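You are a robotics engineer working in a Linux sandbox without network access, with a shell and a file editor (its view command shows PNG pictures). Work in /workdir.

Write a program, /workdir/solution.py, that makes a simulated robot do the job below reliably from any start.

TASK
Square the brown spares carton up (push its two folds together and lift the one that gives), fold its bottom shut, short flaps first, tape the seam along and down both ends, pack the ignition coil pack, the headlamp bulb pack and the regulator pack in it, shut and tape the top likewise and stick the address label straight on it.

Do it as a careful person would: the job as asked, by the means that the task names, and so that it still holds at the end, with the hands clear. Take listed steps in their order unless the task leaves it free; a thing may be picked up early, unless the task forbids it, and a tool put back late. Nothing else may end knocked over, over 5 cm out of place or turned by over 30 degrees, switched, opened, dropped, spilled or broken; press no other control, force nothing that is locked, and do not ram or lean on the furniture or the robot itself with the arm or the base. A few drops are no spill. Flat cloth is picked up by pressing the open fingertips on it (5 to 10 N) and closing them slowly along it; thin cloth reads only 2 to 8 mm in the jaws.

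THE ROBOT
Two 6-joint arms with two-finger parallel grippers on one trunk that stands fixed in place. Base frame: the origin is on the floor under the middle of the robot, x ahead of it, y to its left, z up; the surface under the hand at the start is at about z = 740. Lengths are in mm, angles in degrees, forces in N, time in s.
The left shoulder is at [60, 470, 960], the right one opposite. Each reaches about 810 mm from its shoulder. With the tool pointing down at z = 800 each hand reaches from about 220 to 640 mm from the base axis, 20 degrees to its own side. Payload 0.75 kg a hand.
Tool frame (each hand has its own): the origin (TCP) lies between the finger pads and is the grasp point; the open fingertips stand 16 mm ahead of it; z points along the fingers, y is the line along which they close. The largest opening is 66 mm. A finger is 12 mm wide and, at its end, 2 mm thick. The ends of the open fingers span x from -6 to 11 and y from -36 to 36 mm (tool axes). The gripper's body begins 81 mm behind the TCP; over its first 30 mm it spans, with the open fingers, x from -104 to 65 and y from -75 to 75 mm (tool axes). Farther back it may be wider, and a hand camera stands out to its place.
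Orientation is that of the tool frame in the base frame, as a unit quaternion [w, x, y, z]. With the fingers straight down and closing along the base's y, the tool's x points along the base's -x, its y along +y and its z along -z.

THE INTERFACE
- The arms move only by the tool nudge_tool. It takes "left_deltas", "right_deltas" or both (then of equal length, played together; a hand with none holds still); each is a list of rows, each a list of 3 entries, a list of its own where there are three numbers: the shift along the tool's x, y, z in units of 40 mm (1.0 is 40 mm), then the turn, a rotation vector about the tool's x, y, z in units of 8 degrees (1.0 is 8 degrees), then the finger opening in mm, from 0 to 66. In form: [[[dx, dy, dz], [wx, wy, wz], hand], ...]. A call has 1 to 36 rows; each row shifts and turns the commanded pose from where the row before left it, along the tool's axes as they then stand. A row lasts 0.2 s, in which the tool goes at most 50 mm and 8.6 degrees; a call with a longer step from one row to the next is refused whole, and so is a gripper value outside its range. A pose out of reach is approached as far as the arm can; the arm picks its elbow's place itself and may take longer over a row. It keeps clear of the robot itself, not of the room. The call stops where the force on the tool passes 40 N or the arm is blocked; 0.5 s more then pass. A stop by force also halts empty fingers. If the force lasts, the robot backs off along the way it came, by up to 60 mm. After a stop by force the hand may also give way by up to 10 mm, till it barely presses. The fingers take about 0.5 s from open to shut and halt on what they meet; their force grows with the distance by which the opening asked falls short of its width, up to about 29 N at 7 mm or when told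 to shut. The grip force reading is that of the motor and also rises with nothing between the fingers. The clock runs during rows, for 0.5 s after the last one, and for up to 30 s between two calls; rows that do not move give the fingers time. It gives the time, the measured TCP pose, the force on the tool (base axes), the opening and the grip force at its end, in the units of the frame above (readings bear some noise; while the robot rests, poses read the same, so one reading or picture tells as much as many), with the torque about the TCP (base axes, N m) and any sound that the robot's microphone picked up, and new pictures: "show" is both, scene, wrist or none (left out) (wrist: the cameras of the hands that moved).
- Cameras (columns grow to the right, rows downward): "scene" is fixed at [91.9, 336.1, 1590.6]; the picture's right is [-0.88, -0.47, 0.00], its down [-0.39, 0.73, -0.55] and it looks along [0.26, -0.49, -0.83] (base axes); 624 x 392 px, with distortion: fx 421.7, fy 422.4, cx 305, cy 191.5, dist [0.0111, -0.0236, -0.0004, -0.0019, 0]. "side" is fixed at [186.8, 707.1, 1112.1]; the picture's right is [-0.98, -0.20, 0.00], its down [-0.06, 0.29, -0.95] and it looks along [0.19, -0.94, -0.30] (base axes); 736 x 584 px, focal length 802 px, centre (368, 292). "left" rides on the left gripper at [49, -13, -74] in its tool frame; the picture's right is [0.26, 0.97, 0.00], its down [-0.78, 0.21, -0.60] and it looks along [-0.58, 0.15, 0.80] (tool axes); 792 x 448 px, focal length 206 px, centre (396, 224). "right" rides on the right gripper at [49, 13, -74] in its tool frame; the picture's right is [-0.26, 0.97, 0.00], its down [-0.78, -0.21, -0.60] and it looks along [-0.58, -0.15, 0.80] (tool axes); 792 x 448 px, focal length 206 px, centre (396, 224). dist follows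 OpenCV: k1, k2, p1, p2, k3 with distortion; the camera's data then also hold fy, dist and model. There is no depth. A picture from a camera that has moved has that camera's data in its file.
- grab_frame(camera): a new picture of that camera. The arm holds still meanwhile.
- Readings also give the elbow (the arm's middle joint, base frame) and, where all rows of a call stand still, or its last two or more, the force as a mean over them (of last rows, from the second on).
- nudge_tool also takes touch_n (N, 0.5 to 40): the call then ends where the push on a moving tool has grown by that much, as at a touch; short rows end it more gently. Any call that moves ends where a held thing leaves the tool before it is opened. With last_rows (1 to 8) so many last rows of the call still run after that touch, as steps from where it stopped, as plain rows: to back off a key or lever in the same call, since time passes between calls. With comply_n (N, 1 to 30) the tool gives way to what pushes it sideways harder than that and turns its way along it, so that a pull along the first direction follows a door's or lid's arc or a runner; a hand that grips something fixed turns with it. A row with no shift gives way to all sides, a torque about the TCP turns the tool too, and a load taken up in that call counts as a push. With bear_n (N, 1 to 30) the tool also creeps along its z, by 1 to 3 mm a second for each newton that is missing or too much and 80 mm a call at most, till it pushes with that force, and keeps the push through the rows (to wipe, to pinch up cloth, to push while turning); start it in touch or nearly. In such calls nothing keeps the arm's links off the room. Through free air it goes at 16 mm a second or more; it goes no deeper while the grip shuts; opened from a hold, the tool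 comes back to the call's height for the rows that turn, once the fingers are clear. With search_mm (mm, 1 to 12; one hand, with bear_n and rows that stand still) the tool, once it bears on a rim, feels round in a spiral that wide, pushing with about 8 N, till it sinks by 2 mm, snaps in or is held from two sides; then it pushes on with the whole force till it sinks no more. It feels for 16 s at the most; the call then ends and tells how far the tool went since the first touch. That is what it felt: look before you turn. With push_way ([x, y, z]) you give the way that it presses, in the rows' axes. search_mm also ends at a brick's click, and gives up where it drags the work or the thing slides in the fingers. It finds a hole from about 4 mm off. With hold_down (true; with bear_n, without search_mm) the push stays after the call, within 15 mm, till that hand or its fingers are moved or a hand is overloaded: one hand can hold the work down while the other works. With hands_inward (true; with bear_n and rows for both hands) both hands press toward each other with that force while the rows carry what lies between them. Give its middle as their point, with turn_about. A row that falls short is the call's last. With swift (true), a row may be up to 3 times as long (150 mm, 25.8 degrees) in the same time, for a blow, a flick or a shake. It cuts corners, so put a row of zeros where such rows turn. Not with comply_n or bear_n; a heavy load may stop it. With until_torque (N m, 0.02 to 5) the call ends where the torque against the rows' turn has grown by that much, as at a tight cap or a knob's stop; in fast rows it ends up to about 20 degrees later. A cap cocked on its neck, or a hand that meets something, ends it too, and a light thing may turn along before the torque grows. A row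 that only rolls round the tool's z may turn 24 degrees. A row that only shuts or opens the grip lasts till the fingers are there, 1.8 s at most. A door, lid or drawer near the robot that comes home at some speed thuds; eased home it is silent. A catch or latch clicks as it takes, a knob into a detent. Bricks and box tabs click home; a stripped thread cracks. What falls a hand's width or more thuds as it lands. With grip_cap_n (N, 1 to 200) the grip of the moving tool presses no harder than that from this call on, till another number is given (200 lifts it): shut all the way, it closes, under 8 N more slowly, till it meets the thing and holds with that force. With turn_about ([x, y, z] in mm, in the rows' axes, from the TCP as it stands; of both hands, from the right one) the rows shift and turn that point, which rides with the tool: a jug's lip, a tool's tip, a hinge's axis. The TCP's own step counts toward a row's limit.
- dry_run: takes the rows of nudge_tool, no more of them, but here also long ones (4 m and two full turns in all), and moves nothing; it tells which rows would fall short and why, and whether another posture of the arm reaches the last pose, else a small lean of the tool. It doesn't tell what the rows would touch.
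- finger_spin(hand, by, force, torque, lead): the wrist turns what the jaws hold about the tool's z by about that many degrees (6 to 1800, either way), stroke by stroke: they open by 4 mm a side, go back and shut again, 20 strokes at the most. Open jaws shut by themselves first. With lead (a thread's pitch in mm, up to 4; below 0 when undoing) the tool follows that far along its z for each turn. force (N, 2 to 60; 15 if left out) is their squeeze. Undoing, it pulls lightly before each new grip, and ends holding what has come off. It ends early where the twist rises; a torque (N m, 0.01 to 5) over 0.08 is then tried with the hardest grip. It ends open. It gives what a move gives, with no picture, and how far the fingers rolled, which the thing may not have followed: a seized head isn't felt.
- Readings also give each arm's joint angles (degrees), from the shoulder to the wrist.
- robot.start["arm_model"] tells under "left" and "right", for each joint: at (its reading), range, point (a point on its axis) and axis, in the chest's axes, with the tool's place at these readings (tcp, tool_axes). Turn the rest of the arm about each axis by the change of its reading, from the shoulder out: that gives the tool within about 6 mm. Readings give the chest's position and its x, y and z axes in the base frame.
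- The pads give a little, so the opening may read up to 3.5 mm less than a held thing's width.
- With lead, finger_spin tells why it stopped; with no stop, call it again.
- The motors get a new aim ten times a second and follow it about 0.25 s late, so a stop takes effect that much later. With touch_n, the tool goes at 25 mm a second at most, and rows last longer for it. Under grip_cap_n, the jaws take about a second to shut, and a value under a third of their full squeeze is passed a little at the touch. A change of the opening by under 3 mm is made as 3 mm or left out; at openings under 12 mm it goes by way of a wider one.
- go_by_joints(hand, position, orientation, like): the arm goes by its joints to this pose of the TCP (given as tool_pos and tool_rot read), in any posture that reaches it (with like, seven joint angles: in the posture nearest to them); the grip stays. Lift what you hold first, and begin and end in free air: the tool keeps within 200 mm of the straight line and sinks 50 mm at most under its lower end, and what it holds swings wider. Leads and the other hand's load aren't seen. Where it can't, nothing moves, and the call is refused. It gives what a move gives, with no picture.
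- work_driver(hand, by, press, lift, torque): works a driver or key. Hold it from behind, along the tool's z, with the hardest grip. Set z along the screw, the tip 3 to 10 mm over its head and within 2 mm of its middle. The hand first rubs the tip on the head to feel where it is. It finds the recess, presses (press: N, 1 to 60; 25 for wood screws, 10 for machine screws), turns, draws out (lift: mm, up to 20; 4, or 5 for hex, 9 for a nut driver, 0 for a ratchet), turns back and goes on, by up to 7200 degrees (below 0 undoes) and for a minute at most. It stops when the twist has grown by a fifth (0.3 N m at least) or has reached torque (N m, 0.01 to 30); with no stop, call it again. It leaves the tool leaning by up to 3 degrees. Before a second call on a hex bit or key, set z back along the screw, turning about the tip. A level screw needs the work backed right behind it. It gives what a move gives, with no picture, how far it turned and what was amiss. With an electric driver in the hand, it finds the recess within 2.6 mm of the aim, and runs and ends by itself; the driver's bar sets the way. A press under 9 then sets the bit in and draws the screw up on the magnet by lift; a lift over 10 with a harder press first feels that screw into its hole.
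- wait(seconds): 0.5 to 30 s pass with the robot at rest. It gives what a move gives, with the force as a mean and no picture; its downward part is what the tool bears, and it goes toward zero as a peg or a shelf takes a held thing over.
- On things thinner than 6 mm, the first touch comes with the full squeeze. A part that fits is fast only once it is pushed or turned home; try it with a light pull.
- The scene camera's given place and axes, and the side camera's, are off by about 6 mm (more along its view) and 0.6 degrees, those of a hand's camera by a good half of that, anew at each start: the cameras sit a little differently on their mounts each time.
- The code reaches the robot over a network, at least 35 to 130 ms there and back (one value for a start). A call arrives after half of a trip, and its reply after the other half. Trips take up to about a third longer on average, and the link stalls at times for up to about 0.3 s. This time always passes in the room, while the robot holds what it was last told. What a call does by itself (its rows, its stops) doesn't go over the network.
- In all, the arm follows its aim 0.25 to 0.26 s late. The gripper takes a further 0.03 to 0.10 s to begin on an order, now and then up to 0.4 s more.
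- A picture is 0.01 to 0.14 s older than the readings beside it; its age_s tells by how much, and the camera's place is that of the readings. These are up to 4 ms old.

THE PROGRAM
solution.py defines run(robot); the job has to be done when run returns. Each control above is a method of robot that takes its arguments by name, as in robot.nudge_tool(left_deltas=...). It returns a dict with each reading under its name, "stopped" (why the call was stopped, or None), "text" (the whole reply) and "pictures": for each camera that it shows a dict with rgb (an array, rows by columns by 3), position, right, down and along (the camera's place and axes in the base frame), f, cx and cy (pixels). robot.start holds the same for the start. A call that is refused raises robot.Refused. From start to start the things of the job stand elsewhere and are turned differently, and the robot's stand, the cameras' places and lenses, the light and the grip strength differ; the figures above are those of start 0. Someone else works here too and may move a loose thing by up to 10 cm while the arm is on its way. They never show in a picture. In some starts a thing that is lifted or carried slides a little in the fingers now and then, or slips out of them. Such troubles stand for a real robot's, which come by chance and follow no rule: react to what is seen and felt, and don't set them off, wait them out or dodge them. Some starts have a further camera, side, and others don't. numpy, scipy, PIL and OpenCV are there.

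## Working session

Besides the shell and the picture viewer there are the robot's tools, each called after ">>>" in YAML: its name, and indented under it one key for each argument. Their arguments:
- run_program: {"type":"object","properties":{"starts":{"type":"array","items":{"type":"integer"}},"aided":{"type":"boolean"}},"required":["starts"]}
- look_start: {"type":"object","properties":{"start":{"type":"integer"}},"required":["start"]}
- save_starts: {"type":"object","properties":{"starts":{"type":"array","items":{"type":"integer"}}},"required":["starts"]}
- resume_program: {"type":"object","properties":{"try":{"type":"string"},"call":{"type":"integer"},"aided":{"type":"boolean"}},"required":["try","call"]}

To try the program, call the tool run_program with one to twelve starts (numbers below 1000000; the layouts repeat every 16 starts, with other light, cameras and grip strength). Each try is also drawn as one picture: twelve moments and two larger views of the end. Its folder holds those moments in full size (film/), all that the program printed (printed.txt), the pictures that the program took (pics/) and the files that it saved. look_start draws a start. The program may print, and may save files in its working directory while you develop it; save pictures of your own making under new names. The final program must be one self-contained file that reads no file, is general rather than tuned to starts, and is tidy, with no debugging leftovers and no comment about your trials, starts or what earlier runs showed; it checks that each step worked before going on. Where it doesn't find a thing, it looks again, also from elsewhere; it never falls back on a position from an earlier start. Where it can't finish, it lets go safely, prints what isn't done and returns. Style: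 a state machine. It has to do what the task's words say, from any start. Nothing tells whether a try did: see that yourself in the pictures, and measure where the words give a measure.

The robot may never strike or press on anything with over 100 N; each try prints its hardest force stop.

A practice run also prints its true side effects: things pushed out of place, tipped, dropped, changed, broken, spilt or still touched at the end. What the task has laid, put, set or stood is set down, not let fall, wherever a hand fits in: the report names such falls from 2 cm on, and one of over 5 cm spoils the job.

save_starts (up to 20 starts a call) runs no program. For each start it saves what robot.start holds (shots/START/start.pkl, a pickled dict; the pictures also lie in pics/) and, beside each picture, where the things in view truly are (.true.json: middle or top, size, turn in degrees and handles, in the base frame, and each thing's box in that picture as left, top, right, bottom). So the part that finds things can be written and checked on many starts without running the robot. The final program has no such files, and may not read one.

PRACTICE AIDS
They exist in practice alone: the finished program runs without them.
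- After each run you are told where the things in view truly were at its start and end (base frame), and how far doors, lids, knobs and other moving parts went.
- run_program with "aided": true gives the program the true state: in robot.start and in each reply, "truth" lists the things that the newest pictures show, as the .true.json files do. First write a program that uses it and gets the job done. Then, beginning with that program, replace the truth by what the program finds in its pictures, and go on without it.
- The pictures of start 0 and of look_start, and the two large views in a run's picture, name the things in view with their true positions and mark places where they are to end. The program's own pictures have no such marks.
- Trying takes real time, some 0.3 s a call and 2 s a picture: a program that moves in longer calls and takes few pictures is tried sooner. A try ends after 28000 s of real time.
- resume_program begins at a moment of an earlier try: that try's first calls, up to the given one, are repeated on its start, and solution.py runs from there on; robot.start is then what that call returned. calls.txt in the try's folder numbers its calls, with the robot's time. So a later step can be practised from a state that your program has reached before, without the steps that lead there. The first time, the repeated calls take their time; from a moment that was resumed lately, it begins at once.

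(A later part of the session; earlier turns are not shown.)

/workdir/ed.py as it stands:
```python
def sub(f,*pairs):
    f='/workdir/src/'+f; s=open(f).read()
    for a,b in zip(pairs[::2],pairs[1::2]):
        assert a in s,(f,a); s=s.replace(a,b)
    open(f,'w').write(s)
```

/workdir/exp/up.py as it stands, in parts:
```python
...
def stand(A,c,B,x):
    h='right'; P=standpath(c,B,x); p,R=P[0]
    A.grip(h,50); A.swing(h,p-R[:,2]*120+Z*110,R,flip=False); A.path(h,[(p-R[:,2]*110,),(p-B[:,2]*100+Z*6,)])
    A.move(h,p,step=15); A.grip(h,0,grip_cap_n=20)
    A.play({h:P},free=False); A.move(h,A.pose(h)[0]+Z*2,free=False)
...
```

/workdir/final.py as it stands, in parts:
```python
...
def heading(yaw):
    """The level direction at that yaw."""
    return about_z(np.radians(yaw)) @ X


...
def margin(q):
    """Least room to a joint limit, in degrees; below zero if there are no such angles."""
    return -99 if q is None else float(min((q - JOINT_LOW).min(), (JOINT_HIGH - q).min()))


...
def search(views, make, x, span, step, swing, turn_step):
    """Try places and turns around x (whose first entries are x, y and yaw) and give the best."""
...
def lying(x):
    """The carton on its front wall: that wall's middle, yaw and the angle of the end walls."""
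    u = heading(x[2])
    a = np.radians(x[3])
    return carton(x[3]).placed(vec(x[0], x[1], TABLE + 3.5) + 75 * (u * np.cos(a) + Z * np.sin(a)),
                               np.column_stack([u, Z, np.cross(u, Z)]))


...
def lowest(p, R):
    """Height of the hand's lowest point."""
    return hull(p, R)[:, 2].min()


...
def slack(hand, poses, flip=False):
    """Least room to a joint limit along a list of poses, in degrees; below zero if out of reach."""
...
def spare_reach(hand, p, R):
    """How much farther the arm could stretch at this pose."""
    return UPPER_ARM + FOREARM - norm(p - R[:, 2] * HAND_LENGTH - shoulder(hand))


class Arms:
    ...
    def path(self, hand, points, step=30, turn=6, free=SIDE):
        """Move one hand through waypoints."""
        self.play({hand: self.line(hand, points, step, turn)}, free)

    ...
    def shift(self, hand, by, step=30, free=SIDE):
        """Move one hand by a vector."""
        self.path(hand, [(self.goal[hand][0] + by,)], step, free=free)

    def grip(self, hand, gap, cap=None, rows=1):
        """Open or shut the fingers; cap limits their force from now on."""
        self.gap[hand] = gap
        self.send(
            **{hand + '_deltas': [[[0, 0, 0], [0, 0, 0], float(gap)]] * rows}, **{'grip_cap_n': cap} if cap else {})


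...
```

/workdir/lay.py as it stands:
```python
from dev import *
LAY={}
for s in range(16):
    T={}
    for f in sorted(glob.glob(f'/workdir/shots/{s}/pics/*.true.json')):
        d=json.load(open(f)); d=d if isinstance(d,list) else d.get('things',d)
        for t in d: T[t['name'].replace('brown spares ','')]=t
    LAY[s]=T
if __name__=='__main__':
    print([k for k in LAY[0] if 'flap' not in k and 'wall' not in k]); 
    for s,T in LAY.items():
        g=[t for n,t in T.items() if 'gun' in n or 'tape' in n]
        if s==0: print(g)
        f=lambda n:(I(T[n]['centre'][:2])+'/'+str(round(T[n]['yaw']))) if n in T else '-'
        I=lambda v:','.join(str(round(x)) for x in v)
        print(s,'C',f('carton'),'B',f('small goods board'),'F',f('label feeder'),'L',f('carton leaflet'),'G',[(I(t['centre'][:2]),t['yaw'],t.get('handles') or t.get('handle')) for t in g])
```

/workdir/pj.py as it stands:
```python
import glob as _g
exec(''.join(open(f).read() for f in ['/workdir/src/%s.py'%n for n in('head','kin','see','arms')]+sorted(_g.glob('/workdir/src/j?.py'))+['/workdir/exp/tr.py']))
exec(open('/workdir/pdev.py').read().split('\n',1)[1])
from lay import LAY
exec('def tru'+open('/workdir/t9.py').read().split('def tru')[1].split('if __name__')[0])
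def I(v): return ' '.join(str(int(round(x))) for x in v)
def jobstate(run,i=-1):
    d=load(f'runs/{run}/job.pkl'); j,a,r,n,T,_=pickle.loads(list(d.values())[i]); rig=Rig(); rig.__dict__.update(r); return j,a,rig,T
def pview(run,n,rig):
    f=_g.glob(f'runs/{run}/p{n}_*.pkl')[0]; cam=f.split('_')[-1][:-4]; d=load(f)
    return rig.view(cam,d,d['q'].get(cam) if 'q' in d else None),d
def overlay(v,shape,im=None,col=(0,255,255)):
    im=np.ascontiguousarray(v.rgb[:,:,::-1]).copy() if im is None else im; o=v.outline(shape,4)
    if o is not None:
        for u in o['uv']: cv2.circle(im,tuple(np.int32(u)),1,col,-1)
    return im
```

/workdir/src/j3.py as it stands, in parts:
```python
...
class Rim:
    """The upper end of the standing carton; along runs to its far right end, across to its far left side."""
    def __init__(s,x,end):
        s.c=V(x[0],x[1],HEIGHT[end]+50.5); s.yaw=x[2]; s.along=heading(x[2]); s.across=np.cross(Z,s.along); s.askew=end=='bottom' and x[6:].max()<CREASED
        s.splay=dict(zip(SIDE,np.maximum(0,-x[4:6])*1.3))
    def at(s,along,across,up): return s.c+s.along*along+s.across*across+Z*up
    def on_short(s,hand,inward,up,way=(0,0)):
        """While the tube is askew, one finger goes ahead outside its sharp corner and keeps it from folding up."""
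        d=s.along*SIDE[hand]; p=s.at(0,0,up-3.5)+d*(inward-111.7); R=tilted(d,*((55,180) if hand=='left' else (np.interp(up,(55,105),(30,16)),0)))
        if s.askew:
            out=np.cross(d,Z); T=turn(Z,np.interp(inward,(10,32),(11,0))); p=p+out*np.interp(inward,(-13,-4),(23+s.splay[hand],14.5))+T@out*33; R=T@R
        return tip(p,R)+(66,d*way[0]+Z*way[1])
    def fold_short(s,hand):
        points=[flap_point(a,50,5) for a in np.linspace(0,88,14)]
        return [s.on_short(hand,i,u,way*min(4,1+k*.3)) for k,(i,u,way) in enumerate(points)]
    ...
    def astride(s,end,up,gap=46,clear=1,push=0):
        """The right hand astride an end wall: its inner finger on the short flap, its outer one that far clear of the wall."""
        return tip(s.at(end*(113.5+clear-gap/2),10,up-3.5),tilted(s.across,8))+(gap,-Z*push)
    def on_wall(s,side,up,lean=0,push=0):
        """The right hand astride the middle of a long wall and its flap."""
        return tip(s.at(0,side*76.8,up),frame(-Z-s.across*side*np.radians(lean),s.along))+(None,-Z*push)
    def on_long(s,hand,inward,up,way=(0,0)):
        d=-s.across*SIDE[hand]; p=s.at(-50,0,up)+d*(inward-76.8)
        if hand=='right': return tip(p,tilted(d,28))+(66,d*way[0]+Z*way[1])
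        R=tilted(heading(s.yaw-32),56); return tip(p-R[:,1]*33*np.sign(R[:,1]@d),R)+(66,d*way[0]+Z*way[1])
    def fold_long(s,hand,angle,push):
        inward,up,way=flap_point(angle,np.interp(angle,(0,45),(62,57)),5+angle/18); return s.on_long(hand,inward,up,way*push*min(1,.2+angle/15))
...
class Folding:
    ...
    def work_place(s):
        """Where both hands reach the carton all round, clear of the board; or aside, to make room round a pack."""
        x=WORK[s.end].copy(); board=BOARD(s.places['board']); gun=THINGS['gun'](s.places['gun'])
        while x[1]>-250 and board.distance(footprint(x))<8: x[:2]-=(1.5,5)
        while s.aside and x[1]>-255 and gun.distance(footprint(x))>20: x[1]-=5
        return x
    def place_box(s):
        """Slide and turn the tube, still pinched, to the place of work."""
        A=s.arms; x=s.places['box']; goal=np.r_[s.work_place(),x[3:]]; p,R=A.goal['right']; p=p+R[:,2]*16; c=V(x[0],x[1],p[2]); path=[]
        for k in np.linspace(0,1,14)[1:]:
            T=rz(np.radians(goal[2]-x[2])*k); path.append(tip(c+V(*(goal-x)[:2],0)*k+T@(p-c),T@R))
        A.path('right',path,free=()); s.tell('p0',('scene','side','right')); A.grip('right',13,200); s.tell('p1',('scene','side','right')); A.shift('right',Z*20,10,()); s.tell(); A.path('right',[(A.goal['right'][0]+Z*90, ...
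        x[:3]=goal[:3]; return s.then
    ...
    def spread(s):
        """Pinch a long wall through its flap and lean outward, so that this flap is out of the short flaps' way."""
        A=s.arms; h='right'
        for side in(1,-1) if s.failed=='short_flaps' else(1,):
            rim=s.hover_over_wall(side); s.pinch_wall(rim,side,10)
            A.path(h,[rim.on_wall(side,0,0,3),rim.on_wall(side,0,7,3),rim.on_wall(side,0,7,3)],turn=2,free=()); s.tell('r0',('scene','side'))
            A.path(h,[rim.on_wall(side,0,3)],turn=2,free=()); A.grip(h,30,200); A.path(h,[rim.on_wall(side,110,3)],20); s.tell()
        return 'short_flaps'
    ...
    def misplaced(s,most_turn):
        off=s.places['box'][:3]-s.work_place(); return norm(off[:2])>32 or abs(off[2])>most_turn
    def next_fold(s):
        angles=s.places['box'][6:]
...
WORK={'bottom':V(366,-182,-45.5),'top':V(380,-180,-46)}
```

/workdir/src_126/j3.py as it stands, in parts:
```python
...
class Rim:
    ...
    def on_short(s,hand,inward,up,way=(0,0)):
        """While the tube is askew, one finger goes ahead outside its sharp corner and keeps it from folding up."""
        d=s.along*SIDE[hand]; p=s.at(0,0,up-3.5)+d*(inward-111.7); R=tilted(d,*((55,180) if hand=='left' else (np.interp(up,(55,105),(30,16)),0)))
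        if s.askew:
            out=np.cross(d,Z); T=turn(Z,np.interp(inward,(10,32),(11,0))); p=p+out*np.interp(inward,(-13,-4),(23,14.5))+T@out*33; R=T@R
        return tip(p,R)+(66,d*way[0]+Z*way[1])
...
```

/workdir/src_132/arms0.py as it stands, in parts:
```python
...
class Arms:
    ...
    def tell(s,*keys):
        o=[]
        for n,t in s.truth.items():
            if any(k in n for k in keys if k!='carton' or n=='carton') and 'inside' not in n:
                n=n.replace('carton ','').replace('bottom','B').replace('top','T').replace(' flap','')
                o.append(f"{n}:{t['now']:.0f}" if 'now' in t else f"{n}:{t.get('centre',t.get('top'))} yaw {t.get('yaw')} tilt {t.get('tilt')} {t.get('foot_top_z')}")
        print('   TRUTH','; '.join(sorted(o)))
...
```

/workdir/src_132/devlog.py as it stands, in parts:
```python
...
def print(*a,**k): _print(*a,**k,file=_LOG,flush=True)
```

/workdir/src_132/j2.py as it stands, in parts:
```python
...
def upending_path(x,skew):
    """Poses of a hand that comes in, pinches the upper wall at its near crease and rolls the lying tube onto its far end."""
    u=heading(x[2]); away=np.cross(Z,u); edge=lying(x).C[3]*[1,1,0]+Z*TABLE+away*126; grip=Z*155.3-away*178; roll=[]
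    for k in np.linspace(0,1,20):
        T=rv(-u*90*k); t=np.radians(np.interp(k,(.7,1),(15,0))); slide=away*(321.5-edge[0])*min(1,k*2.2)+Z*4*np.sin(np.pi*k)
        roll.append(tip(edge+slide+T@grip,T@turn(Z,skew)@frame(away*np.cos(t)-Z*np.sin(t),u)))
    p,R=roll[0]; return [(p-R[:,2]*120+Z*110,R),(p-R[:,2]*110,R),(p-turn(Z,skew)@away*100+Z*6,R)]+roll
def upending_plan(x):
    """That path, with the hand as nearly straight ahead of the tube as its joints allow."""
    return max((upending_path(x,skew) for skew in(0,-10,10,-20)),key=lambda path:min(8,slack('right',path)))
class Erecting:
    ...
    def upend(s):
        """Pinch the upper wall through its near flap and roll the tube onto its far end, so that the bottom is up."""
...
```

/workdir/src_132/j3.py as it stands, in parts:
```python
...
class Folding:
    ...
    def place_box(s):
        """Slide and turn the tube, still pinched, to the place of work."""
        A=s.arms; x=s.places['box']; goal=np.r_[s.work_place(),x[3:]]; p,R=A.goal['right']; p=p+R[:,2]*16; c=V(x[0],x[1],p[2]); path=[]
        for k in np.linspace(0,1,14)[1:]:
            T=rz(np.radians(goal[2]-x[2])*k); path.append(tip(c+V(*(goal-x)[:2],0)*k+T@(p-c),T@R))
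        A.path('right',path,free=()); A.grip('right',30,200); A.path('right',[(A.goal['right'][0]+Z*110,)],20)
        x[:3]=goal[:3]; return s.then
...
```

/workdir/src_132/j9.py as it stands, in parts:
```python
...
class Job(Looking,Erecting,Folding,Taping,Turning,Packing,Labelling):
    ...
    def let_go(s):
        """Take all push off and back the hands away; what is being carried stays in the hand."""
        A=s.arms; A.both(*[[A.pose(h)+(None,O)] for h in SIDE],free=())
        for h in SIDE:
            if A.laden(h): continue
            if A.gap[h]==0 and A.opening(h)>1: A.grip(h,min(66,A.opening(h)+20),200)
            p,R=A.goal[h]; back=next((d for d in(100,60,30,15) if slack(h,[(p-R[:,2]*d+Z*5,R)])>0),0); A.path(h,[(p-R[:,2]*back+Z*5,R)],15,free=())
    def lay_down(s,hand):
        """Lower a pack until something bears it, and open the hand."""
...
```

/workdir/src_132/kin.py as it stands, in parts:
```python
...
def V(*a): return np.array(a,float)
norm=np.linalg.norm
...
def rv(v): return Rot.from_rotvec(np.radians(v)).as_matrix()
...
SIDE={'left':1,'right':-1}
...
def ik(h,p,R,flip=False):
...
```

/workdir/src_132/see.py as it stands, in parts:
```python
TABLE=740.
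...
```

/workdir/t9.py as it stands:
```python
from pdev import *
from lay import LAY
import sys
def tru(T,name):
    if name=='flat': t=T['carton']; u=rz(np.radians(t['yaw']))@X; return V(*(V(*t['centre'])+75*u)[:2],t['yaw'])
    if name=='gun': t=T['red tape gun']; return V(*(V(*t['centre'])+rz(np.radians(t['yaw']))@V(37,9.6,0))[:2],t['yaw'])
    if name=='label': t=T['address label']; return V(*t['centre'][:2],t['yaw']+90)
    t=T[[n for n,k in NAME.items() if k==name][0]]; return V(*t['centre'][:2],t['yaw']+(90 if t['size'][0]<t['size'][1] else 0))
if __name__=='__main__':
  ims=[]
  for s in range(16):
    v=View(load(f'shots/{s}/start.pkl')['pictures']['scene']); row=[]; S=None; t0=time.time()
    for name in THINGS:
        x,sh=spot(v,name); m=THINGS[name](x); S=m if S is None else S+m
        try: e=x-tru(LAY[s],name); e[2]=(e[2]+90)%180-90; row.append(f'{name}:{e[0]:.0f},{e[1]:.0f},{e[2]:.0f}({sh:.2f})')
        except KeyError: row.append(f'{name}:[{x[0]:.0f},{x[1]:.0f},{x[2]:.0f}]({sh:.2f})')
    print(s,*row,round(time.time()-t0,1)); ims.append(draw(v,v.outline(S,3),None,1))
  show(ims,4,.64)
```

```bash
cd /workdir; python3 - <<'E'
from ed import sub
sub('j3.py',"A.path('right',path,free=()); s.tell('p0',('scene','side','right')); A.grip('right',13,200); s.tell('p1',('scene','side','right')); A.shift('right',Z*20,10,()); s.tell(); A.path('right',[(A.goal['right'][0]+Z*90,None,30)],20); s.tell('p2',('scene','side'))",
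"A.path('right',path,free=()); A.grip('right',30,200); A.path('right',[(A.goal['right'][0]+Z*110,)],20)",
"        s.splay=dict(zip(SIDE,np.maximum(0,-x[4:6])*1.3))\n","",
"(23+s.splay[hand],14.5)","(23,14.5)")
sub('j2.py','''    """Poses of a hand that comes in, pinches the upper wall at its near crease and rolls the lying tube onto its far end."""
''','''    """Poses of a hand that comes in, pinches the upper wall at its near crease and rolls the lying tube onto its far end.

    The tube is drawn nearer meanwhile, but not all the way until its near flap has risen above the robot's stand."""
''',
'''    for k in np.linspace(0,1,20):
        T=rv(-u*90*k); t=np.radians(np.interp(k,(.7,1),(15,0))); slide=away*(321.5-edge[0])*min(1,k*2.2)+Z*4*np.sin(np.pi*k)
''','''    way=edge[0]-321.5; early=np.clip(x[0]-126*away[0]-110*abs(u[0])-205,0,way/2)
    for i in range(26):
        k=np.interp(i,(0,6,15,25),(0,.3,.45,1)); T=rv(-u*90*k); t=np.radians(np.interp(k,(.7,1),(15,0))); slide=Z*4*np.sin(np.pi*k)-away*np.interp(i,(0,6,15),(0,early,way))
''')
E
cat > /tmp/a.py <<'E'
import sys,re,glob; sys.path.insert(0,'/workdir')
from pj import *
out=[]
for d in sorted(glob.glob('/workdir/runs/1[0-3]*_start*')):
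    try: L=open(d+'/log.txt').read()
    except: continue
    m=re.search(r'== upend.*?\n((?:(?!== ).*\n)*)== place_box.*\n',L)
    if not m: continue
    f=re.findall(r'found \d+ (\[.*?\])',m.group(1))
    if not f: continue
    x=V(*eval(f[-1])); path=upending_plan(x); roll=path[3:]; p0,R0=roll[0]
    u=heading(x[2]); away=np.cross(Z,u); front=V(x[0],x[1],TABLE)+away*126; edge=lying(x).C[3]*[1,1,0]+Z*TABLE+away*126; worst=99; far=0
    way=edge[0]-321.5; early=np.clip(x[0]-126*away[0]-110*abs(u[0])-205,0,way/2)
    for i in np.linspace(0,25,200):
        k=np.interp(i,(0,6,15,25),(0,.3,.45,1)); T=rv(-u*90*k); slide=Z*4*np.sin(np.pi*k)-away*np.interp(i,(0,6,15),(0,early,way))
        for e in(-110,110):
            p=front+u*e+slide+T@(-away*252); worst=min(worst,max(p[0]-195,p[2]-833) if min(p[0]-195,p[2]-833)<0 else np.hypot(p[0]-195,p[2]-833))
            far=max(far,(edge+u*e+slide+T@(Z*157))[0]-(edge+u*e)[0])
    out.append((worst,d[14:],np.round(x),round(slack('right',path),1),round(far),round(max(norm(a[0]-b[0]) for a,b in zip(roll,roll[1:])))))
out=sorted(out,key=lambda o:o[0])
for o in out[:10]: print(round(o[0]),*o[1:])
print('least slack',sorted(o[3] for o in out)[:8],'far',max(o[4] for o in out),'step',max(o[5] for o in out))
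E
python3 /tmp/a.py
```

```text
7 126_start58 [ 346. -228.  -79.   84.] 19.9 70 22
15 104_start14 [ 344. -222.  -86.   83.] 27.6 65 22
18 103_start14 [ 358. -221.  -79.   83.] 19.0 61 22
19 134_start71 [ 364. -249.  -76.   83.] 10.1 59 22
23 134_start77 [ 378. -242.  -68.   84.] 12.3 52 22
25 103_start21 [ 351. -218.  -91.   83.] 28.7 53 22
27 112_start38 [ 381. -161. -110.   83.] 20.9 48 22
27 122_start54 [ 382. -161. -111.   83.] 20.8 48 22
27 104_start21 [ 355. -216.  -92.   83.] 29.0 50 22
27 103_start22 [ 382. -164. -110.   84.] 21.0 47 22
least slack [10.1, 11.4, 11.6, 12.3, 12.7, 12.8, 13.8, 15.7] far 70 step 22
```

```bash
cd /workdir && cat > /tmp/b.py <<'E'
import sys; sys.path.insert(0,'/workdir')
from pj import *
def ok(h,ws): return min(margin(ik(h,*w[:2])) for w in ws)>=0
for end in('bottom','top'):
  for dyaw in(-6,0,6):
    print(end,dyaw,'rows dx -30..30, cols dy -30..30: S=short c=crease L=long w=far wall hover')
    for dx in range(-30,31,10):
        row=''
        for dy in range(-30,31,10):
            x=np.r_[WORK[end]+(dx,dy,dyaw),80,0,0,0,0]; rim=Rim(x,end); t=''
            t+='S' if not all(ok(h,[rim.on_short(h,-45,108),rim.on_short(h,-42,50),rim.on_short(h,-10,75)]+rim.fold_short(h)[::3]) for h in SIDE) else '.'
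            t+='c' if not all(ok('right',[rim.astride(e,90,46,14),rim.astride(e,-34,46,1)]) for e in(1,-1)) else '.'
            t+='L' if not all(ok(h,[rim.on_long(h,-35,115),rim.on_long(h,-25,62),rim.fold_long(h,0,0),rim.fold_long(h,92,0)]) for h in SIDE) else '.'
            t+='w' if not ok('right',[rim.on_wall(1,120)]) else '.'
            row+=t+' '
        print('  ',row)
E
python3 /tmp/b.py
```

```text
bottom -6 rows dx -30..30, cols dy -30..30: S=short c=crease L=long w=far wall hover
   .... .... .... .... .... .... .... 
   .... .... .... .... .... .... .... 
   .... .... .... .... .... .... .... 
   .... .... .... .... .... .... .... 
   .... .... .... .... .... .... .... 
   .... .... .... .... .... .... S..w 
   .... .... .... S... S... S..w S..w 
bottom 0 rows dx -30..30, cols dy -30..30: S=short c=crease L=long w=far wall hover
   .... .... .... .... .... .... .... 
   .... .... .... .... .... .... .... 
   .... .... .... .... .... .... .... 
   .... .... .... .... .... .... S... 
   .... .... .... .... S... S... S... 
   .... S... S... S... S... S... S..w 
   S... S... S... S... S... S..w S..w 
bottom 6 rows dx -30..30, cols dy -30..30: S=short c=crease L=long w=far wall hover
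   .... .... .... .... .... .... .... 
   .... .... .... .... .... .... S... 
   .... .... .... .... S... S... S... 
   .... .... S... S... S... S... S... 
   S... S... S... S... S... S... S... 
   S... S... S... S... S... S... S..w 
   S... S... S... S... S... S..w S..w 
top -6 rows dx -30..30, cols dy -30..30: S=short c=crease L=long w=far wall hover
   .... .... .... .... .... .... .... 
   .... .... .... .... .... .... .... 
   .... .... .... .... .... .... .... 
   .... .... .... .... .... .... .... 
   .... .... .... .... .... .... .... 
   .... .... .... .... .... .... .... 
   .... .... .... .... .... .... .... 
top 0 rows dx -30..30, cols dy -30..30: S=short c=crease L=long w=far wall hover
   .... .... .... .... .... .... .... 
   .... .... .... .... .... .... .... 
   .... .... .... .... .... .... .... 
   .... .... .... .... .... .... .... 
   .... .... .... .... .... .... .... 
   .... .... .... .... .... .... .... 
   .... .... .... .... .... .... .... 
top 6 rows dx -30..30, cols dy -30..30: S=short c=crease L=long w=far wall hover
   .... .... .... .... .... .... .... 
   .... .... .... .... .... .... .... 
   .... .... .... .... .... .... .... 
   .... .... .... .... .... .... .... 
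   .... .... .... .... .... .... .... 
   .... .... .... .... .... .... .... 
   .... .... .... .... .... .... .... 
```

```bash
cd /workdir && cat src/kin.py | cut -c1-220; grep -n "'spread'" src/j*.py | cut -c1-260
```

```text
X,Y,Z=np.eye(3); O=np.zeros(3)
def q2R(q): return Rot.from_quat([q[1],q[2],q[3],q[0]]).as_matrix()
def unit(v): v=np.asarray(v,float); return v/np.linalg.norm(v)
def V(*a): return np.array(a,float)
norm=np.linalg.norm
def capped(v,most): return v*min(1,most/(norm(v)+1e-9))
def frame(z,x):
    z=unit(z); x=np.asarray(x,float); x=unit(x-z*(x@z)); return np.column_stack([x,np.cross(z,x),z])
def rv(v): return Rot.from_rotvec(np.radians(v)).as_matrix()
def logR(R): return Rot.from_matrix(R).as_rotvec(degrees=True)
CAMP={'left':np.array([49,-13,-74.]),'right':np.array([49,13,-74.])}
CAMA={'left':np.array([[0.26,0.97,0],[-0.78,0.21,-0.6],[-0.58,0.15,0.8]]).T,'right':np.array([[-0.26,0.97,0],[-0.78,-0.21,-0.6],[-0.58,-0.15,0.8]]).T}
SIDE={'left':1,'right':-1}
def ry(a): c,s=np.cos(a),np.sin(a); return np.array([[c,0,s],[0,1,0],[-s,0,c]])
def rz(a): c,s=np.cos(a),np.sin(a); return np.array([[c,-s,0],[s,c,0],[0,0,1]])
def heading(deg): return rz(np.radians(deg))@X
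def shoulder(h): return V(60,470*SIDE[h],960)
L1,L2,L3,A0=305.94,300.0,199.8,np.arctan2(60,300)
LO=np.array([-175,-104,2,-175,-105,-175.]);HI=np.array([175,70,178,175,126,175.])
def fk(h,q,full=False):
    s=-SIDE[h]; q=np.radians(q)
    S=shoulder(h)
    R1=rz(s*q[0]); E=S+R1@ry(q[1]+A0)@[0,0,L1]
    R3=R1@ry(q[1]+q[2]); W=E+R3@[0,0,L2]
    R=R3@rz(s*q[3])@ry(q[4])@rz(s*q[5])
    p=W+R[:,2]*L3
    return (p,R,E,W) if full else (p,R)
def ik(h,p,R,flip=False):
    s=-SIDE[h]; S=shoulder(h)
    W=np.asarray(p,float)-R[:,2]*L3-S
    az=np.arctan2(W[1],W[0]); r=np.hypot(W[0],W[1]); d=np.hypot(r,W[2])
    c=(d*d-L1*L1-L2*L2)/(2*L1*L2)
    if abs(c)>1: return None
    b=np.arccos(c); up=np.arctan2(r,W[2])-np.arctan2(L2*np.sin(b),L1+L2*c)
    q2=up-A0; q3=b+A0
    M=(rz(az)@ry(q2+q3)).T@R
    q5=np.arccos(np.clip(M[2,2],-1,1)); q4=np.arctan2(M[1,2],M[0,2]); q6=np.arctan2(M[2,1],-M[2,0])
    if flip: q5,q4,q6=-q5,q4-np.copysign(np.pi,q4),q6-np.copysign(np.pi,q6)
    return np.degrees([s*az,q2,q3,s*q4,q5,s*q6])
def margin(q): return -99 if q is None else float(min((q-LO).min(),(HI-q).min()))
def ikn(h,p,R,near):
    a,b=ik(h,p,R),ik(h,p,R,True)
    if a is None: return None
    return min((a,b),key=lambda q:np.abs(q-near).sum())
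def jac(h,q):
    p,R=fk(h,q); cols=[]
    for d in np.eye(6)*.01:
        a,B=fk(h,q+d); cols.append(np.r_[(a-p)/1000/np.radians(.01),logR(B@R.T)/.01])
    return np.array(cols).T
src/j6.py:88:        if not s.unpacked: s.tick('packing'); s.aside=False; return 'spread'
src/j9.py:3:       'place_box':'shift_box','short_flaps':'spread','crease_short':'next_fold','pack':'find_pack','stow':'find_pack',
```

```bash
cd /workdir && grep -n -i "left the" runs/133_start{69,74}/calls.txt | head; tail -5 runs/133_start69/printed.txt;  grep -n "nudge" runs/133_start69/calls.txt | sed -n 40,75p | cut -c1-200
```

```text
crease_short: what was held has left the fingers
The job is done.
65:65 149.2 s nudge_tool
66:66 150.1 s nudge_tool
67:67 151.3 s nudge_tool
68:68 152.8 s nudge_tool
69:69 156.0 s nudge_tool
73:73 162.4 s nudge_tool
77:77 164.8 s nudge_tool
78:78 165.8 s nudge_tool
79:79 168.5 s nudge_tool
80:80 170.1 s nudge_tool
81:81 172.6 s nudge_tool
82:82 173.3 s nudge_tool
83:83 175.3 s nudge_tool
84:84 178.3 s nudge_tool
85:85 180.4 s nudge_tool
89:89 187.6 s nudge_tool
93:93 194.8 s nudge_tool
94:94 195.8 s nudge_tool
95:95 196.7 s nudge_tool
96:96 199.7 s nudge_tool
97:97 201.2 s nudge_tool
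98:98 203.2 s nudge_tool
99:99 204.2 s nudge_tool
100:100 206.2 s nudge_tool
101:101 209.1 s nudge_tool
102:102 211.5 s nudge_tool
106:106 213.2 s nudge_tool
107:107 213.9 s nudge_tool
108:108 215.7 s nudge_tool
109:109 216.6 s nudge_tool
110:110 217.7 s nudge_tool
111:111 218.8 s nudge_tool
112:112 220.2 s nudge_tool
113:113 223.8 s nudge_tool
117:117 234.7 s nudge_tool
118:118 235.4 s nudge_tool
```

```bash
cd /workdir && python3 - <<'E'
from ed import sub
sub('j3.py',"""        off=s.places['box'][:3]-s.work_place(); return norm(off[:2])>32 or abs(off[2])>most_turn
""","""        off=s.places['box'][:3]-s.work_place(); rim=Rim(s.places['box'],s.end)
        spare=min(spare_reach('right',*rim.on_short('right',-45,up)[:2]) for up in(50,80,108))
        return norm(off[:2])>32 or abs(off[2])>most_turn or spare<1
""",
"""        A=s.arms; h='right'
        for side in(1,-1) if""","""        A=s.arms; h='right'; s.then='spread'
        if slack(h,[Rim(s.places['box'],s.end).on_wall(1,120)])<0: return 'shift_box'
        for side in(1,-1) if""")
sub('j9.py',"""            p,R=A.goal[h]; back=next((d for d in(100,60,30,15) if slack(h,[(p-R[:,2]*d+Z*5,R)])>0),0); A.path(h,[(p-R[:,2]*back+Z*5,R)],15,free=())
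""","""            p,R=A.goal[h]; backs=[(p-R[:,2]*d+Z*5,R) for d in(100,60,30,15)]; backs=[w for w in backs if slack(h,[w])>0 and spare_reach(h,*w)>8]
            if backs and lowest(p,R)<1010: A.path(h,backs[:1],15,free=())
""")
E
cat > /tmp/b.py <<'E'
import sys; sys.path.insert(0,'/workdir')
from pj import *
for end in('bottom','top'):
  for off in((0,0,0),(-6,7,-1),(5,0,0),(0,0,2),(10,0,0),(0,-30,0),(-15,-50,0),(-20,-70,0),(15,0,0)):
    rim=Rim(np.r_[WORK[end]+off,80,0,0,0,0],end); print(end,off,[round(spare_reach('right',*rim.on_short('right',-45,up)[:2]),1) for up in(50,80,108)],round(min(spare_reach('right',*w[:2]) for w in rim.fold_short('right')+[rim.on_short('right',-10,75),rim.on_short('right',-26,50)]),1))
E
python3 /tmp/b.py
```

```text
bottom (0, 0, 0) [np.float64(12.1), np.float64(11.0), np.float64(8.8)] 20.4
bottom (-6, 7, -1) [np.float64(18.9), np.float64(17.0), np.float64(14.2)] 26.7
bottom (5, 0, 0) [np.float64(7.6), np.float64(6.6), np.float64(4.6)] 15.9
bottom (0, 0, 2) [np.float64(5.9), np.float64(5.3), np.float64(3.8)] 14.5
bottom (10, 0, 0) [np.float64(3.0), np.float64(2.2), np.float64(0.4)] 11.4
bottom (0, -30, 0) [np.float64(19.4), np.float64(18.9), np.float64(17.5)] 28.5
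bottom (-15, -50, 0) [np.float64(37.4), np.float64(36.8), np.float64(35.2)] 46.8
bottom (-20, -70, 0) [np.float64(45.5), np.float64(45.2), np.float64(43.9)] 55.5
bottom (15, 0, 0) [np.float64(-1.5), np.float64(-2.2), np.float64(-3.8)] 6.9
top (0, 0, 0) [np.float64(79.4), np.float64(80.5), np.float64(79.6)] 89.2
top (-6, 7, -1) [np.float64(87.6), np.float64(87.9), np.float64(86.2)] 96.9
top (5, 0, 0) [np.float64(74.6), np.float64(75.8), np.float64(75.1)] 84.4
top (0, 0, 2) [np.float64(71.9), np.float64(73.6), np.float64(73.4)] 82.1
top (10, 0, 0) [np.float64(69.8), np.float64(71.2), np.float64(70.6)] 79.7
top (0, -30, 0) [np.float64(84.2), np.float64(86.3), np.float64(86.4)] 94.9
top (-15, -50, 0) [np.float64(101.1), np.float64(103.4), np.float64(103.7)] 112.3
top (-20, -70, 0) [np.float64(107.5), np.float64(110.4), np.float64(111.2)] 119.3
top (15, 0, 0) [np.float64(65.0), np.float64(66.5), np.float64(66.1)] 74.9
```

```bash
cd /workdir && python3 - <<'E'
from ed import sub
sub('j3.py',"""        spare=min(spare_reach('right',*rim.on_short('right',-45,up)[:2]) for up in(50,80,108))
        return norm(off[:2])>32 or abs(off[2])>most_turn or spare<1
""","""        return norm(off[:2])>32 or abs(off[2])>most_turn or spare_reach('right',*rim.on_short('right',-45,108)[:2])<2
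""")
E
./mk.sh "crease_short spread recover" ""; sed -n '/== draw_near/,/== upend/p' runs/134_start71/log.txt | grep -v ' T ' | cut -c1-200
```

```text
== draw_near call 16 t=40 real=55
goal [ 415.  -218.8  -93.7] 9.430945177718593
   found 22 [450.5, -197.6, -88.3, 2.0] [1.  0.9] 0.67
   found 27 [417.7, -212.7, -88.5, 2.0] [1.6 1.2] 0.77
   found 31 [414.2, -215.0, -87.6, 2.0] [1.6 1.2] 0.76
   found 35 [413.8, -215.9, -87.9, 2.0] [1.6 1.2] 0.72
   found 39 [413.4, -216.1, -87.8, 2.0] [1.6 1.2] 0.72
== square call 41 t=82 real=106
   found 45 [410.1, -221.4, -85.5, 2.0] [1.1 0.8] 0.62
plan -7.59363181471872 70 0 0
== draw_near call 42 t=85 real=112
goal [ 385.  -241.4  -85.5] 9.971810672328202
   found 49 [410.0, -217.2, -86.6, 2.0] [1.1 0.8] 0.66
   found 54 [385.4, -236.5, -78.9, 2.0] [1.6 1.2] 0.73
   found 58 [382.1, -241.4, -80.0, 2.0] [1.6 1.2] 0.69
   found 62 [381.6, -243.2, -79.7, 2.0] [1.6 1.2] 0.73
   found 66 [381.0, -242.2, -80.0, 2.0] [1.6 1.2] 0.72
== square call 68 t=109 real=149
   found 72 [382.3, -243.7, -79.1, 2.0] [1.1 0.8] 0.61
plan -3.167692506258909 70 0 0
== draw_near call 69 t=112 real=154
goal [ 365.  -253.7  -79.1] 9.77942666746779
   found 76 [381.5, -239.6, -80.3, 2.0] [1.1 0.9] 0.64
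   found 81 [369.2, -253.4, -75.9, 2.0] [1.6 1.2] 0.71
   found 85 [363.3, -255.7, -75.5, 2.0] [1.6 1.2] 0.73
   found 89 [362.8, -255.2, -75.8, 2.0] [1.6 1.2] 0.74
   found 93 [363.3, -254.0, -76.6, 2.0] [1.6 1.2] 0.72
== square call 95 t=135 real=190
   found 99 [363.9, -250.8, -76.6, 2.0] [1.1 0.8] 0.59
plan 5.6532002403469335 70 0 0
gave 14 371.3324875073623 8.003762356824552
== upend call 119 t=177 real=255
```

>>> run_program:
  starts: [71,75,77,67]
  aided: true

```text
start 71: the program ran to its end; ended at 234 s after 165 calls; force stops 0; side effects: none; picture: runs/137_start71/film.png
truly, at the start (base frame, mm): brown spares carton middle [447.0, -124.0, 742.0], turned -87.0 degrees; ignition coil pack middle [340.0, 198.0, 770.0], turned -8.0 degrees; brown spares carton inside top [403.0, -126.0, 818.0], turned -87.0 degrees; headlamp bulb pack middle [441.0, 138.0, 771.0], turned -8.0 degrees; regulator pack middle [453.0, 228.0, 767.0], turned -8.0 degrees; address label middle [590.0, 186.0, 815.0], turned -63.0 degrees; brown spares carton left bottom flap middle [361.0, -93.0, 748.0], turned to 0.0 degrees (shut 90.0, open 0.0); brown spares carton front bottom flap middle [358.0, -128.0, 742.0], turned to 0.0 degrees (shut 90.0, open 0.0); small goods board middle [408.0, 188.0, 744.0], turned -8.0 degrees; brown spares carton left wall middle [445.0, -89.0, 748.0], turned to 2.0 degrees (shut 90.0, open 0.0); brown spares carton back bottom flap middle [365.0, -278.0, 751.0], turned to 0.0 degrees (shut 90.0, open 0.0); brown spares carton back wall middle [454.0, -273.0, 751.0], turned to 178.0 degrees (shut 90.0, open 0.0); brown spares carton left top flap middle [530.0, -85.0, 748.0], turned to 0.0 degrees (shut 90.0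, open 0.0); brown spares carton front top flap middle [536.0, -119.0, 742.0], turned to 0.0 degrees (shut 90.0, open 0.0); brown spares carton back top flap middle [543.0, -269.0, 751.0], turned to 0.0 degrees (shut 90.0, open 0.0); label feeder middle [613.0, 197.0, 777.0], turned -63.0 degrees
truly, at the end (base frame, mm): brown spares carton middle [300.0, -221.0, 866.0], turned -47.0 degrees; ignition coil pack middle [340.0, 198.0, 770.0], turned -8.0 degrees; headlamp bulb pack middle [441.0, 138.0, 771.0], turned -8.0 degrees; regulator pack middle [453.0, 228.0, 767.0], turned -8.0 degrees; address label middle [590.0, 186.0, 815.0], turned -63.0 degrees; brown spares carton left bottom flap middle [300.0, -109.0, 939.0], turned to 47.3 degrees (shut 90.0, open 0.0); brown spares carton right bottom flap middle [417.0, -233.0, 941.0], turned to 42.6 degrees (shut 90.0, open 0.0); brown spares carton front bottom flap middle [300.0, -221.0, 955.0], turned to 0.2 degrees (shut 90.0, open 0.0); brown spares carton left wall middle [282.0, -88.0, 866.0], turned to 88.3 degrees (shut 90.0, open 0.0); brown spares carton back bottom flap middle [415.0, -120.0, 955.0], turned to 0.8 degrees (shut 90.0, open 0.0); brown spares carton right wall middle [434.0, -252.0, 866.0], turned to 88.3 degrees (shut 90.0, open 0.0); brown spares carton back wall middle [416.0, -120.0, 866.0], turned to 91.7 degrees (shut 90.0, open 0.0); brown spares carton left top flap middle [282.0, -88.0, 782.0], turned to 0.0 degrees (shut 90.0, open 0.0); brown spares carton right top flap middle [434.0, -252.0, 782.0], turned to 0.1 degrees (shut 90.0, open 0.0); brown spares carton front top flap middle [300.0, -221.0, 778.0], turned to -0.2 degrees (shut 90.0, open 0.0); brown spares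 carton back top flap middle [415.0, -120.0, 778.0], turned to 1.7 degrees (shut 90.0, open 0.0)
truly, parts that move: brown spares carton left bottom flap turns from 90 (shut) to 0 (open) degrees: 0 at the start, 0 to 92.4 on the way, 47.3 at the end; brown spares carton front bottom flap turns from 90 (shut) to 0 (open) degrees: 0 at the start, 0 to 0.3 on the way, 0.2 at the end; brown spares carton left wall turns from 90 (shut) to 0 (open) degrees: 2 at the start, 2 to 135 on the way, 88.3 at the end; brown spares carton back bottom flap turns from 90 (shut) to 0 (open) degrees: 0 at the start, -8.8 to 0.8 on the way, 0.8 at the end; brown spares carton back wall turns from 90 (shut) to 0 (open) degrees: 178 at the start, 45 to 178 on the way, 91.7 at the end; brown spares carton left top flap turns from 90 (shut) to 0 (open) degrees: 0 at the start, 0 to 0 on the way, 0 at the end; brown spares carton front top flap turns from 90 (shut) to 0 (open) degrees: 0 at the start, -0.2 to 1.3 on the way, -0.2 at the end; brown spares carton back top flap turns from 90 (shut) to 0 (open) degrees: 0 at the start, 0 to 2.2 on the way, 1.7 at the end

start 75: the program ran to its end; ended at 153 s after 88 calls; force stops 0; side effects: none; picture: runs/137_start75/film.png
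truly, at the start (base frame, mm): brown spares carton middle [376.0, -180.0, 742.0], turned -99.0 degrees; ignition coil pack middle [337.0, 222.0, 770.0], turned -93.0 degrees; brown spares carton inside top [332.0, -173.0, 818.0], turned -99.0 degrees; headlamp bulb pack middle [286.0, 117.0, 771.0], turned -93.0 degrees; regulator pack middle [375.0, 112.0, 767.0], turned -93.0 degrees; address label middle [533.0, 99.0, 815.0], turned -84.0 degrees; brown spares carton back wall middle [352.0, -328.0, 751.0], turned to 178.0 degrees (shut 90.0, open 0.0); small goods board middle [333.0, 154.0, 744.0], turned -93.0 degrees; brown spares carton left wall middle [381.0, -145.0, 748.0], turned to 2.0 degrees (shut 90.0, open 0.0); brown spares carton back top flap middle [440.0, -342.0, 751.0], turned to 0.0 degrees (shut 90.0, open 0.0); brown spares carton front top flap middle [464.0, -194.0, 742.0], turned to 0.0 degrees (shut 90.0, open 0.0); brown spares carton back bottom flap middle [265.0, -314.0, 751.0], turned to 0.0 degrees (shut 90.0, open 0.0); brown spares carton left top flap middle [465.0, -158.0, 748.0], turned to 0.0 degrees (shut 90.0, open 0.0); brown spares carton front bottom flap middle [288.0, -166.0, 742.0], turned to 0.0 degrees (shut 90.0, open 0.0); brown spares carton left bottom flap middle [298.0, -132.0, 748.0], turned to 0.0 degrees (shut 90.0, open 0.0); label feeder middle [559.0, 102.0, 777.0], turned -84.0 degrees
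truly, at the end (base frame, mm): brown spares carton middle [284.0, -217.0, 866.0], turned -47.0 degrees; ignition coil pack middle [337.0, 222.0, 770.0], turned -93.0 degrees; brown spares carton inside top [340.0, -165.0, 911.0], turned -47.0 degrees; headlamp bulb pack middle [286.0, 117.0, 771.0], turned -93.0 degrees; regulator pack middle [375.0, 112.0, 767.0], turned -93.0 degrees; address label middle [533.0, 99.0, 815.0], turned -84.0 degrees; brown spares carton left bottom flap middle [285.0, -107.0, 939.0], turned to 47.2 degrees (shut 90.0, open 0.0); brown spares carton right bottom flap middle [403.0, -230.0, 942.0], turned to 42.2 degrees (shut 90.0, open 0.0); brown spares carton front bottom flap middle [284.0, -217.0, 955.0], turned to 0.2 degrees (shut 90.0, open 0.0); brown spares carton left wall middle [267.0, -86.0, 866.0], turned to 86.9 degrees (shut 90.0, open 0.0); brown spares carton back bottom flap middle [401.0, -119.0, 955.0], turned to 0.7 degrees (shut 90.0, open 0.0); brown spares carton right wall middle [419.0, -250.0, 866.0], turned to 86.9 degrees (shut 90.0, open 0.0); brown spares carton back wall middle [402.0, -118.0, 866.0], turned to 93.1 degrees (shut 90.0, open 0.0); brown spares carton left top flap middle [267.0, -86.0, 782.0], turned to 0.0 degrees (shut 90.0, open 0.0); brown spares carton right top flap middle [419.0, -250.0, 782.0], turned to -0.0 degrees (shut 90.0, open 0.0); brown spares carton front top flap middle [284.0, -217.0, 778.0], turned to 0.1 degrees (shut 90.0, open 0.0)
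truly, parts that move: brown spares carton back wall turns from 90 (shut) to 0 (open) degrees: 178 at the start, 45 to 178 on the way, 93.1 at the end; brown spares carton left wall turns from 90 (shut) to 0 (open) degrees: 2 at the start, 2 to 135 on the way, 86.9 at the end; brown spares carton back top flap turns from 90 (shut) to 0 (open) degrees: 0 at the start, 0 to 0.1 on the way, 0.1 at the end; brown spares carton front top flap turns from 90 (shut) to 0 (open) degrees: 0 at the start, 0 to 1.1 on the way, 0.1 at the end; brown spares carton back bottom flap turns from 90 (shut) to 0 (open) degrees: 0 at the start, -9.5 to 0.7 on the way, 0.7 at the end; brown spares carton left top flap turns from 90 (shut) to 0 (open) degrees: 0 at the start, 0 to 0 on the way, 0 at the end; brown spares carton front bottom flap turns from 90 (shut) to 0 (open) degrees: 0 at the start, 0 to 0.2 on the way, 0.2 at the end; brown spares carton left bottom flap turns from 90 (shut) to 0 (open) degrees: 0 at the start, 0 to 91.7 on the way, 47.2 at the end

start 77: the program ran to its end; ended at 185 s after 103 calls; force stops 0; side effects: none; picture: runs/137_start77/film.png
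truly, at the start (base frame, mm): brown spares carton middle [468.0, -155.0, 742.0], turned -80.0 degrees; ignition coil pack middle [391.0, 176.0, 770.0], turned -100.0 degrees; brown spares carton inside top [424.0, -163.0, 818.0], turned -80.0 degrees; headlamp bulb pack middle [328.0, 77.0, 771.0], turned -100.0 degrees; regulator pack middle [417.0, 62.0, 767.0], turned -100.0 degrees; address label middle [570.0, 112.0, 815.0], turned -116.0 degrees; brown spares carton left bottom flap middle [378.0, -135.0, 748.0], turned to 0.0 degrees (shut 90.0, open 0.0); brown spares carton front bottom flap middle [380.0, -170.0, 742.0], turned to 0.0 degrees (shut 90.0, open 0.0); brown spares carton left wall middle [461.0, -120.0, 748.0], turned to 2.0 degrees (shut 90.0, open 0.0); small goods board middle [380.0, 109.0, 744.0], turned -100.0 degrees; brown spares carton back bottom flap middle [406.0, -318.0, 751.0], turned to 0.0 degrees (shut 90.0, open 0.0); brown spares carton left top flap middle [545.0, -106.0, 748.0], turned to 0.0 degrees (shut 90.0, open 0.0); brown spares carton back wall middle [494.0, -303.0, 751.0], turned to 178.0 degrees (shut 90.0, open 0.0); brown spares carton right bottom flap middle [416.0, -352.0, 744.0], turned to -0.0 degrees (shut 90.0, open 0.0); brown spares carton front top flap middle [555.0, -139.0, 742.0], turned to 0.0 degrees (shut 90.0, open 0.0); brown spares carton right wall middle [500.0, -337.0, 744.0], turned to 2.0 degrees (shut 90.0, open 0.0)
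truly, at the end (base frame, mm): brown spares carton middle [304.0, -229.0, 866.0], turned -47.0 degrees; ignition coil pack middle [391.0, 176.0, 770.0], turned -100.0 degrees; brown spares carton inside top [361.0, -177.0, 911.0], turned -47.0 degrees; headlamp bulb pack middle [328.0, 77.0, 771.0], turned -100.0 degrees; regulator pack middle [417.0, 62.0, 767.0], turned -100.0 degrees; address label middle [570.0, 112.0, 815.0], turned -116.0 degrees; brown spares carton left bottom flap middle [305.0, -119.0, 940.0], turned to 45.3 degrees (shut 90.0, open 0.0); brown spares carton right bottom flap middle [424.0, -243.0, 943.0], turned to 39.7 degrees (shut 90.0, open 0.0); brown spares carton front bottom flap middle [305.0, -229.0, 955.0], turned to 0.1 degrees (shut 90.0, open 0.0); brown spares carton left wall middle [288.0, -98.0, 866.0], turned to 86.6 degrees (shut 90.0, open 0.0); brown spares carton back bottom flap middle [423.0, -131.0, 955.0], turned to 0.4 degrees (shut 90.0, open 0.0); brown spares carton right wall middle [440.0, -262.0, 866.0], turned to 86.6 degrees (shut 90.0, open 0.0); brown spares carton back wall middle [423.0, -131.0, 866.0], turned to 93.4 degrees (shut 90.0, open 0.0); brown spares carton left top flap middle [288.0, -98.0, 782.0], turned to 0.0 degrees (shut 90.0, open 0.0); brown spares carton right top flap middle [440.0, -262.0, 782.0], turned to -0.0 degrees (shut 90.0, open 0.0); brown spares carton front top flap middle [304.0, -229.0, 778.0], turned to -0.1 degrees (shut 90.0, open 0.0)
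truly, parts that move: brown spares carton left bottom flap turns from 90 (shut) to 0 (open) degrees: 0 at the start, 0 to 89.3 on the way, 45.3 at the end; brown spares carton front bottom flap turns from 90 (shut) to 0 (open) degrees: 0 at the start, 0 to 0.6 on the way, 0.1 at the end; brown spares carton left wall turns from 90 (shut) to 0 (open) degrees: 2 at the start, 2 to 135 on the way, 86.6 at the end; brown spares carton back bottom flap turns from 90 (shut) to 0 (open) degrees: 0 at the start, -9.3 to 1.3 on the way, 0.4 at the end; brown spares carton left top flap turns from 90 (shut) to 0 (open) degrees: 0 at the start, 0 to 0 on the way, 0 at the end; brown spares carton back wall turns from 90 (shut) to 0 (open) degrees: 178 at the start, 45 to 178 on the way, 93.4 at the end; brown spares carton right bottom flap turns from 90 (shut) to 0 (open) degrees: -0 at the start, -0 to 79.6 on the way, 39.7 at the end; brown spares carton front top flap turns from 90 (shut) to 0 (open) degrees: 0 at the start, -0.3 to 1.3 on the way, -0.1 at the end

start 67: the program ran to its end; ended at 152 s after 88 calls; force stops 0; side effects: none; picture: runs/137_start67/film.png
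truly, at the start (base frame, mm): brown spares carton middle [432.0, -141.0, 742.0], turned -85.0 degrees; ignition coil pack middle [382.0, 248.0, 770.0], turned -90.0 degrees; brown spares carton inside top [388.0, -145.0, 818.0], turned -85.0 degrees; headlamp bulb pack middle [337.0, 140.0, 771.0], turned -90.0 degrees; regulator pack middle [427.0, 140.0, 767.0], turned -90.0 degrees; address label middle [590.0, 170.0, 815.0], turned -83.0 degrees; brown spares carton left bottom flap middle [345.0, -113.0, 748.0], turned to 0.0 degrees (shut 90.0, open 0.0); brown spares carton front bottom flap middle [344.0, -149.0, 742.0], turned to 0.0 degrees (shut 90.0, open 0.0); brown spares carton left wall middle [430.0, -106.0, 748.0], turned to 2.0 degrees (shut 90.0, open 0.0); brown spares carton left top flap middle [514.0, -99.0, 748.0], turned to 0.0 degrees (shut 90.0, open 0.0); brown spares carton back bottom flap middle [356.0, -298.0, 751.0], turned to 0.0 degrees (shut 90.0, open 0.0); brown spares carton back wall middle [445.0, -291.0, 751.0], turned to 178.0 degrees (shut 90.0, open 0.0); brown spares carton front top flap middle [521.0, -134.0, 742.0], turned to 0.0 degrees (shut 90.0, open 0.0); brown spares carton back top flap middle [533.0, -283.0, 751.0], turned to 0.0 degrees (shut 90.0, open 0.0); small goods board middle [382.0, 180.0, 744.0], turned -90.0 degrees; label feeder middle [616.0, 173.0, 777.0], turned -83.0 degrees
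truly, at the end (base frame, mm): brown spares carton middle [290.0, -220.0, 866.0], turned -48.0 degrees; ignition coil pack middle [382.0, 248.0, 770.0], turned -90.0 degrees; brown spares carton inside top [347.0, -168.0, 911.0], turned -48.0 degrees; headlamp bulb pack middle [337.0, 140.0, 771.0], turned -90.0 degrees; regulator pack middle [427.0, 140.0, 767.0], turned -90.0 degrees; address label middle [590.0, 170.0, 815.0], turned -83.0 degrees; brown spares carton left bottom flap middle [291.0, -109.0, 941.0], turned to 43.2 degrees (shut 90.0, open 0.0); brown spares carton right bottom flap middle [409.0, -234.0, 942.0], turned to 42.2 degrees (shut 90.0, open 0.0); brown spares carton back bottom flap middle [409.0, -123.0, 955.0], turned to -0.2 degrees (shut 90.0, open 0.0); brown spares carton front bottom flap middle [290.0, -220.0, 955.0], turned to -0.3 degrees (shut 90.0, open 0.0); brown spares carton left wall middle [275.0, -88.0, 866.0], turned to 86.8 degrees (shut 90.0, open 0.0); brown spares carton right wall middle [425.0, -254.0, 866.0], turned to 86.8 degrees (shut 90.0, open 0.0); brown spares carton back wall middle [409.0, -123.0, 866.0], turned to 93.2 degrees (shut 90.0, open 0.0); brown spares carton left top flap middle [275.0, -88.0, 782.0], turned to 0.0 degrees (shut 90.0, open 0.0); brown spares carton right top flap middle [425.0, -254.0, 782.0], turned to -0.0 degrees (shut 90.0, open 0.0); brown spares carton front top flap middle [290.0, -220.0, 778.0], turned to 0.3 degrees (shut 90.0, open 0.0)
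truly, parts that move: brown spares carton left bottom flap turns from 90 (shut) to 0 (open) degrees: 0 at the start, 0 to 85.6 on the way, 43.2 at the end; brown spares carton front bottom flap turns from 90 (shut) to 0 (open) degrees: 0 at the start, -0.7 to 0.2 on the way, -0.3 at the end; brown spares carton left wall turns from 90 (shut) to 0 (open) degrees: 2 at the start, 2 to 135 on the way, 86.8 at the end; brown spares carton left top flap turns from 90 (shut) to 0 (open) degrees: 0 at the start, 0 to 0 on the way, 0 at the end; brown spares carton back bottom flap turns from 90 (shut) to 0 (open) degrees: 0 at the start, -8.9 to 0.9 on the way, -0.2 at the end; brown spares carton back wall turns from 90 (shut) to 0 (open) degrees: 178 at the start, 45 to 178 on the way, 93.2 at the end; brown spares carton front top flap turns from 90 (shut) to 0 (open) degrees: 0 at the start, 0 to 1.4 on the way, 0.3 at the end; brown spares carton back top flap turns from 90 (shut) to 0 (open) degrees: 0 at the start, 0 to 1 on the way, 1 at the end
```

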